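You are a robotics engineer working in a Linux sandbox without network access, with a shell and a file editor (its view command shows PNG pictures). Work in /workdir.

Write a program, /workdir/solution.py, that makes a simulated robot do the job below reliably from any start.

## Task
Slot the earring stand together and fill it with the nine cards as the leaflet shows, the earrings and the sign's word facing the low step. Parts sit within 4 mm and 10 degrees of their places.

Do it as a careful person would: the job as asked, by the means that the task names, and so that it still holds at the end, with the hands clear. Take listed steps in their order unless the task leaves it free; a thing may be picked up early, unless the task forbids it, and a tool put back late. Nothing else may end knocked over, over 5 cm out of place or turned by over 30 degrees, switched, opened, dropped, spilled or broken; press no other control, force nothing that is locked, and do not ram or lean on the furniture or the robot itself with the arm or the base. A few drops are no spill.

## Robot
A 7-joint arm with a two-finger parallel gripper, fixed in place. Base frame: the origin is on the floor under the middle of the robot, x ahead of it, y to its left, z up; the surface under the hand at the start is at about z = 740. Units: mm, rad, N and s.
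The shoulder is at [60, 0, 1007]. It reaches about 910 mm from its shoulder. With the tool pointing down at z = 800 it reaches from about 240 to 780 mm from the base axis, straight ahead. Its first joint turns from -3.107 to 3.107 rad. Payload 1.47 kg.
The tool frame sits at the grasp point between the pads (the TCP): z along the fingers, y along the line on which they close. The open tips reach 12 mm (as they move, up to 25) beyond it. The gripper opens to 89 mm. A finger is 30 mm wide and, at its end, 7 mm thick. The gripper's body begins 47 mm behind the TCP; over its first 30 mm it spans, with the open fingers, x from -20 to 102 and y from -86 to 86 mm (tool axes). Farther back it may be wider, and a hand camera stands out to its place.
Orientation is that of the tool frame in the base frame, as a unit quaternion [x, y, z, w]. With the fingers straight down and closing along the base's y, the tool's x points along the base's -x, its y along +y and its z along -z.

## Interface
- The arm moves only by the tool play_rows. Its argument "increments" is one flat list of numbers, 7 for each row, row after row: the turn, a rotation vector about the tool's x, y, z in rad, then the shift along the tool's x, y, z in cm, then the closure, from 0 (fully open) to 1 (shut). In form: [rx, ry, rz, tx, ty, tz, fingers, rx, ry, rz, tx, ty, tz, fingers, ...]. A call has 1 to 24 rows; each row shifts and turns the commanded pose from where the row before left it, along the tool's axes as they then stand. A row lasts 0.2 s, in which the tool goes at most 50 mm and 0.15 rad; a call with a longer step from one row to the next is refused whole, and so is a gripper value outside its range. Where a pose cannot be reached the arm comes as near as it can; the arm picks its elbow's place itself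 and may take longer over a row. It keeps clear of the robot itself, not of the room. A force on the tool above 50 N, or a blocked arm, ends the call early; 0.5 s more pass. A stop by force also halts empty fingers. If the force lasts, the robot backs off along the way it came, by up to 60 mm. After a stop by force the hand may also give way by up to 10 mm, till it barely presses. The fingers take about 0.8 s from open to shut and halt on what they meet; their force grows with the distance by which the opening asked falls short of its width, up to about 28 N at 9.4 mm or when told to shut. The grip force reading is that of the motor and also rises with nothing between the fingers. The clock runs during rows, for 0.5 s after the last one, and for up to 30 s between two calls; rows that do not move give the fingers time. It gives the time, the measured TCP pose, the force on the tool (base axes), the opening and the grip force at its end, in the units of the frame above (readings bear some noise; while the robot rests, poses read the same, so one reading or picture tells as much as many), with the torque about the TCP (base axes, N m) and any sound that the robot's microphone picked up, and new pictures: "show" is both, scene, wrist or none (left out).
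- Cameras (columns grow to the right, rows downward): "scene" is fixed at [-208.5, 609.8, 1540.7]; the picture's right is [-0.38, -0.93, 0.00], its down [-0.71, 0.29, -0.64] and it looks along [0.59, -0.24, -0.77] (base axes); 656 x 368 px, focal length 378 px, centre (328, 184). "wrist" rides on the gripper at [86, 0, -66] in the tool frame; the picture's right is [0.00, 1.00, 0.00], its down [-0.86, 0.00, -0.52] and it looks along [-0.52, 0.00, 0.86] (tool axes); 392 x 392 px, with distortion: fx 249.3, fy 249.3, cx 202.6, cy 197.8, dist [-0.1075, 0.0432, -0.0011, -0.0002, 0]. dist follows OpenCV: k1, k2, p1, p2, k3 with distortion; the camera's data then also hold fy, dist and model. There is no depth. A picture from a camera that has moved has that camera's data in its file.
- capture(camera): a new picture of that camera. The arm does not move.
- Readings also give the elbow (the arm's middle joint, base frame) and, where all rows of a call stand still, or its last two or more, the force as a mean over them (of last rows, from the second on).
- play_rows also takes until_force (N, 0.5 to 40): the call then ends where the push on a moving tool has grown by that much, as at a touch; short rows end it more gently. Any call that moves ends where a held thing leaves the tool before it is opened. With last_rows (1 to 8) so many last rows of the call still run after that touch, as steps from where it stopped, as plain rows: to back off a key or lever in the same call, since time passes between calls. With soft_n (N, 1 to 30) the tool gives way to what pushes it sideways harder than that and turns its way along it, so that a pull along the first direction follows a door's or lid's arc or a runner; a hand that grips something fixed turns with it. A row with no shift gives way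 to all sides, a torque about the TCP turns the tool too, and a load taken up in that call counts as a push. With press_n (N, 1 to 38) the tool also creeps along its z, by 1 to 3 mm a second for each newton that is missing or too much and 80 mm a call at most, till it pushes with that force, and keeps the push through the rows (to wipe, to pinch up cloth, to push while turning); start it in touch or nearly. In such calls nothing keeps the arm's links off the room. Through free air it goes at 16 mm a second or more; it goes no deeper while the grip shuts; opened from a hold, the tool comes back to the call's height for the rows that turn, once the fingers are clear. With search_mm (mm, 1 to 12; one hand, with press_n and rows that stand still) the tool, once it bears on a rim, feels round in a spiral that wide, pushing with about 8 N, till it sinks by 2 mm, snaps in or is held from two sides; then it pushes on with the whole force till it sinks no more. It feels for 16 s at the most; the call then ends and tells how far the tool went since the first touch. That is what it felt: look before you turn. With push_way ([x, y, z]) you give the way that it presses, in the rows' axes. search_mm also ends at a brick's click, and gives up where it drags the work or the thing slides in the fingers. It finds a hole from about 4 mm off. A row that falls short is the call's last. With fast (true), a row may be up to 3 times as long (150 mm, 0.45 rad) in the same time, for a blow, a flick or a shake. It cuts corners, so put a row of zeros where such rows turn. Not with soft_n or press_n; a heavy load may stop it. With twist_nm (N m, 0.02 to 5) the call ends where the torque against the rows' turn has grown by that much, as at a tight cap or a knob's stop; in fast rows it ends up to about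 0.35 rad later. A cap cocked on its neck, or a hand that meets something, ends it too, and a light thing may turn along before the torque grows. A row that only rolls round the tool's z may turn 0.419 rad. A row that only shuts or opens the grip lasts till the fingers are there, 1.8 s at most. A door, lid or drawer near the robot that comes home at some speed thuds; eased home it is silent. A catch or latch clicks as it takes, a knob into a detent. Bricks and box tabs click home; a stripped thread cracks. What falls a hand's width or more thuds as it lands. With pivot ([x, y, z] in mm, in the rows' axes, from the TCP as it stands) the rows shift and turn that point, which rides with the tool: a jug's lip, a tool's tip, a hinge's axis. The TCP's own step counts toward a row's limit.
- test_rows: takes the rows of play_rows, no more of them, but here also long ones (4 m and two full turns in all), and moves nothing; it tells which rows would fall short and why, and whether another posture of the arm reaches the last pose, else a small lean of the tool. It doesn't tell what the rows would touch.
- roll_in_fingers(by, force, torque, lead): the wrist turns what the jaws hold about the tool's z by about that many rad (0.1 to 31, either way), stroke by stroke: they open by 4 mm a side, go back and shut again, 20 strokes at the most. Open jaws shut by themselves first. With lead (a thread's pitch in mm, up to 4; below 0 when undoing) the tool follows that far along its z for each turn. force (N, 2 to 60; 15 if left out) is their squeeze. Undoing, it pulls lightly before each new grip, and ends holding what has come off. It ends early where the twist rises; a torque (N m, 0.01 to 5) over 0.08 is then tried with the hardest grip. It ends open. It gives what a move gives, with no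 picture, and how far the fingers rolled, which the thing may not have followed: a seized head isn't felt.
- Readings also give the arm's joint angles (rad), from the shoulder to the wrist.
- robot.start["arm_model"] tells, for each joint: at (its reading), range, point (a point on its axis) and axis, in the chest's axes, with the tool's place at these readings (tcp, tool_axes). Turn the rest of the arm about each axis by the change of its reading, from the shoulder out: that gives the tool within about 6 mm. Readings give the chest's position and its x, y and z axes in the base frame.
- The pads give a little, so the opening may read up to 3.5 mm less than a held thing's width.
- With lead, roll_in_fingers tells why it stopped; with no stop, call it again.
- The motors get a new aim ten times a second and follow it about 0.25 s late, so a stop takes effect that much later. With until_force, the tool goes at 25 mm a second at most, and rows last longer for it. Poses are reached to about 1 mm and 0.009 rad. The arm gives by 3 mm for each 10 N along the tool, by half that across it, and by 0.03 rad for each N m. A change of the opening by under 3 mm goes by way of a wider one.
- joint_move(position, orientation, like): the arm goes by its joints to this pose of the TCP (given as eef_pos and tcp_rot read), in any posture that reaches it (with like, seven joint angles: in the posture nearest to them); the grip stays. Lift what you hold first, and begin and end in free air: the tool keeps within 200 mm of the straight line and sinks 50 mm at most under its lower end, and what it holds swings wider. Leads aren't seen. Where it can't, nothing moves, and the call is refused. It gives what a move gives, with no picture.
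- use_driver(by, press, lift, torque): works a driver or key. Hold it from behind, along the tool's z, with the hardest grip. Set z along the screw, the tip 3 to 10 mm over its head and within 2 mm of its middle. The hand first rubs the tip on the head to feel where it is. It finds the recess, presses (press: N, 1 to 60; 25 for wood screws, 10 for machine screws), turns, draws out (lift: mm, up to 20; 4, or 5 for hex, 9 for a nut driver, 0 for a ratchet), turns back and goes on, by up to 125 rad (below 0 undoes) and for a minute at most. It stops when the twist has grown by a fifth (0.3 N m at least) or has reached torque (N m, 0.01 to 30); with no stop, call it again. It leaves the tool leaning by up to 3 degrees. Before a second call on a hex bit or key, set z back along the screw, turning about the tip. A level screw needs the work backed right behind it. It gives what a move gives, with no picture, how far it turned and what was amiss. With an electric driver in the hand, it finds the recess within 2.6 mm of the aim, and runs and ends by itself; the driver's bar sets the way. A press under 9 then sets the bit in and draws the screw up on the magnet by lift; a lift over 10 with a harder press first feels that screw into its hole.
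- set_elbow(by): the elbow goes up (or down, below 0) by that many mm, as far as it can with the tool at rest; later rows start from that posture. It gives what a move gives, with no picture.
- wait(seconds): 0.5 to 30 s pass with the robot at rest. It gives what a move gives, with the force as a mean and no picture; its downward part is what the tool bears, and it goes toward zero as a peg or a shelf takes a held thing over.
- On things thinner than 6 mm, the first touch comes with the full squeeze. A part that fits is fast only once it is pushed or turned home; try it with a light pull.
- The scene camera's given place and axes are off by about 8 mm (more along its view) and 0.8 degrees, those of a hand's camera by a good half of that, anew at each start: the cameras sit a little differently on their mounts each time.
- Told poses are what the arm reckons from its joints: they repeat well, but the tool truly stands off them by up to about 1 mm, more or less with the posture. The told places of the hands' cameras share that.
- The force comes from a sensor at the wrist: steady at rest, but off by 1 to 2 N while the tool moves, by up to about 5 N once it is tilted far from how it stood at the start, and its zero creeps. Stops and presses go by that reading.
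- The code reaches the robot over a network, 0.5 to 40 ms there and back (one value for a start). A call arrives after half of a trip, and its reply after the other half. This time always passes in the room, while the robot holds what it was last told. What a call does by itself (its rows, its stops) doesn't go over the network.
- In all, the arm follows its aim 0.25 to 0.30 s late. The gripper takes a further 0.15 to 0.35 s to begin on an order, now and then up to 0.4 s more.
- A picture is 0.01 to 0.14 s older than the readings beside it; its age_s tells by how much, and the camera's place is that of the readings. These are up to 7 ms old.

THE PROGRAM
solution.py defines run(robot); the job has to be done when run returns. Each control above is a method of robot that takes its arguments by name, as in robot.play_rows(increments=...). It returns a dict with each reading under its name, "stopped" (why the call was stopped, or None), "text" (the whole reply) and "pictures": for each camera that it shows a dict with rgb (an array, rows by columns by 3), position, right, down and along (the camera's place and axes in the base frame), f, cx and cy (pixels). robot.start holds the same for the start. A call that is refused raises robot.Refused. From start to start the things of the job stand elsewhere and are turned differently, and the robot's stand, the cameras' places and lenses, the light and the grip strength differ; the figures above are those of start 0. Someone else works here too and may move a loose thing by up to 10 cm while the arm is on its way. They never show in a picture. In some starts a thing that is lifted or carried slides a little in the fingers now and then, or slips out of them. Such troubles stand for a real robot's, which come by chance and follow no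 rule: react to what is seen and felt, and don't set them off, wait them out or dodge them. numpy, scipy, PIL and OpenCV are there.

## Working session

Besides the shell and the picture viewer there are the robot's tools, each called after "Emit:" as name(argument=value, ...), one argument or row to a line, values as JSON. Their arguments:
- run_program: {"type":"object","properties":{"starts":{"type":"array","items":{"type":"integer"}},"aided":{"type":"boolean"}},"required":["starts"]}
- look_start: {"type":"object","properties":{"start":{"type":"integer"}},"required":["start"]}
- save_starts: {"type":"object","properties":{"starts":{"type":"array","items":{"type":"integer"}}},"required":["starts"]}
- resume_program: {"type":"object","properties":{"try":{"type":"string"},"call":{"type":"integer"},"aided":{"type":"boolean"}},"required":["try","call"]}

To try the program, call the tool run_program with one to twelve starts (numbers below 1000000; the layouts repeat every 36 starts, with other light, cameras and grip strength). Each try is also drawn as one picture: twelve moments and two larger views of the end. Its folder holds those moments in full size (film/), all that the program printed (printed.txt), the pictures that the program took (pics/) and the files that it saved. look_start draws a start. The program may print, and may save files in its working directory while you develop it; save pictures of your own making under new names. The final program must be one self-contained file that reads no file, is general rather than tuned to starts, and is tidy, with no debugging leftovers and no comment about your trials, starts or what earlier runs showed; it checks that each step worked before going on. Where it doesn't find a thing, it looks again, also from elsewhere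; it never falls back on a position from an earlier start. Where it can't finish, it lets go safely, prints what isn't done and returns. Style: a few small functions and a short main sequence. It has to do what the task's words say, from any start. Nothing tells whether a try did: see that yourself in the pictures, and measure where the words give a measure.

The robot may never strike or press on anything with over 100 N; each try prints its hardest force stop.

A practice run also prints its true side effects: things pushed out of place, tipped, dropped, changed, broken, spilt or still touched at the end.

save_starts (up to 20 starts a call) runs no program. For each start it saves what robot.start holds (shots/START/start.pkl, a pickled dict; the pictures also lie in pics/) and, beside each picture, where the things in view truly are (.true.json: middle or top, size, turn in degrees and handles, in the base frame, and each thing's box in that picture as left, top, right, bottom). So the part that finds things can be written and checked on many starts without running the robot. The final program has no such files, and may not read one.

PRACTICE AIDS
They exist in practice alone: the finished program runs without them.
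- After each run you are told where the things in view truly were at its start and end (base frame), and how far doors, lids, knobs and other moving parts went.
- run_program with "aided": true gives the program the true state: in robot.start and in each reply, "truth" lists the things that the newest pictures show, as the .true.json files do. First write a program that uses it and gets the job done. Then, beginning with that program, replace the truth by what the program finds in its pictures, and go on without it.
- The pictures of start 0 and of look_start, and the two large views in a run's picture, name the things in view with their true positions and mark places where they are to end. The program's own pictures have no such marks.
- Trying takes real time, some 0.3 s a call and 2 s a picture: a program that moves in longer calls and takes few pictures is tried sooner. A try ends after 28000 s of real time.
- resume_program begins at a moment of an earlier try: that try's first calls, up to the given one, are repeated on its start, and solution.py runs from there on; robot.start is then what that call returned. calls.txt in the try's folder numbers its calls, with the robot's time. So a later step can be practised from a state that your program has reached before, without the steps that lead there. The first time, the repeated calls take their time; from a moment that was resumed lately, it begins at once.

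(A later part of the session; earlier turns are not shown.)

View /workdir/runs/052_start214/film.png

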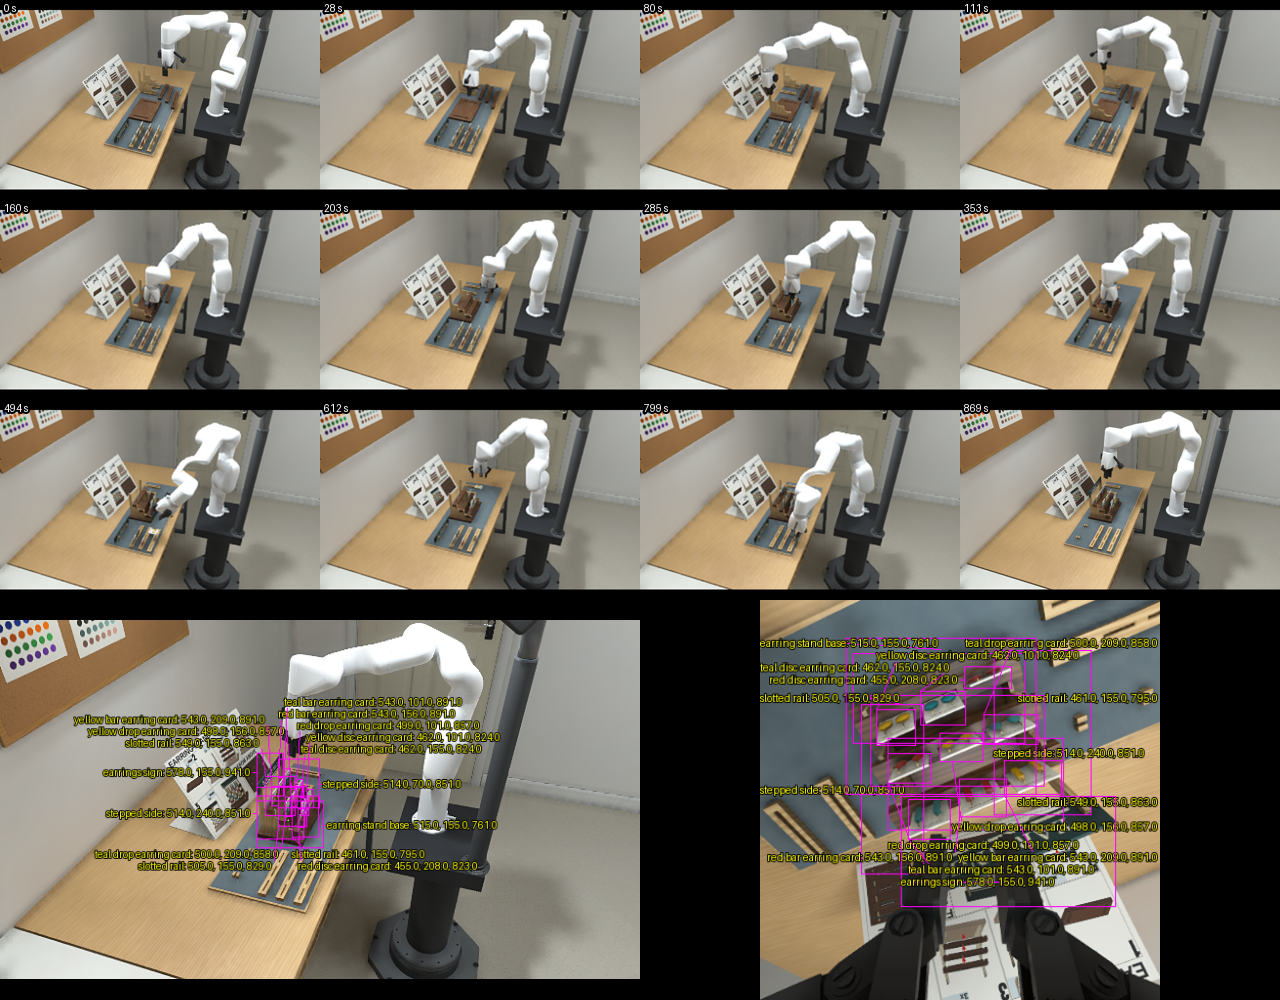

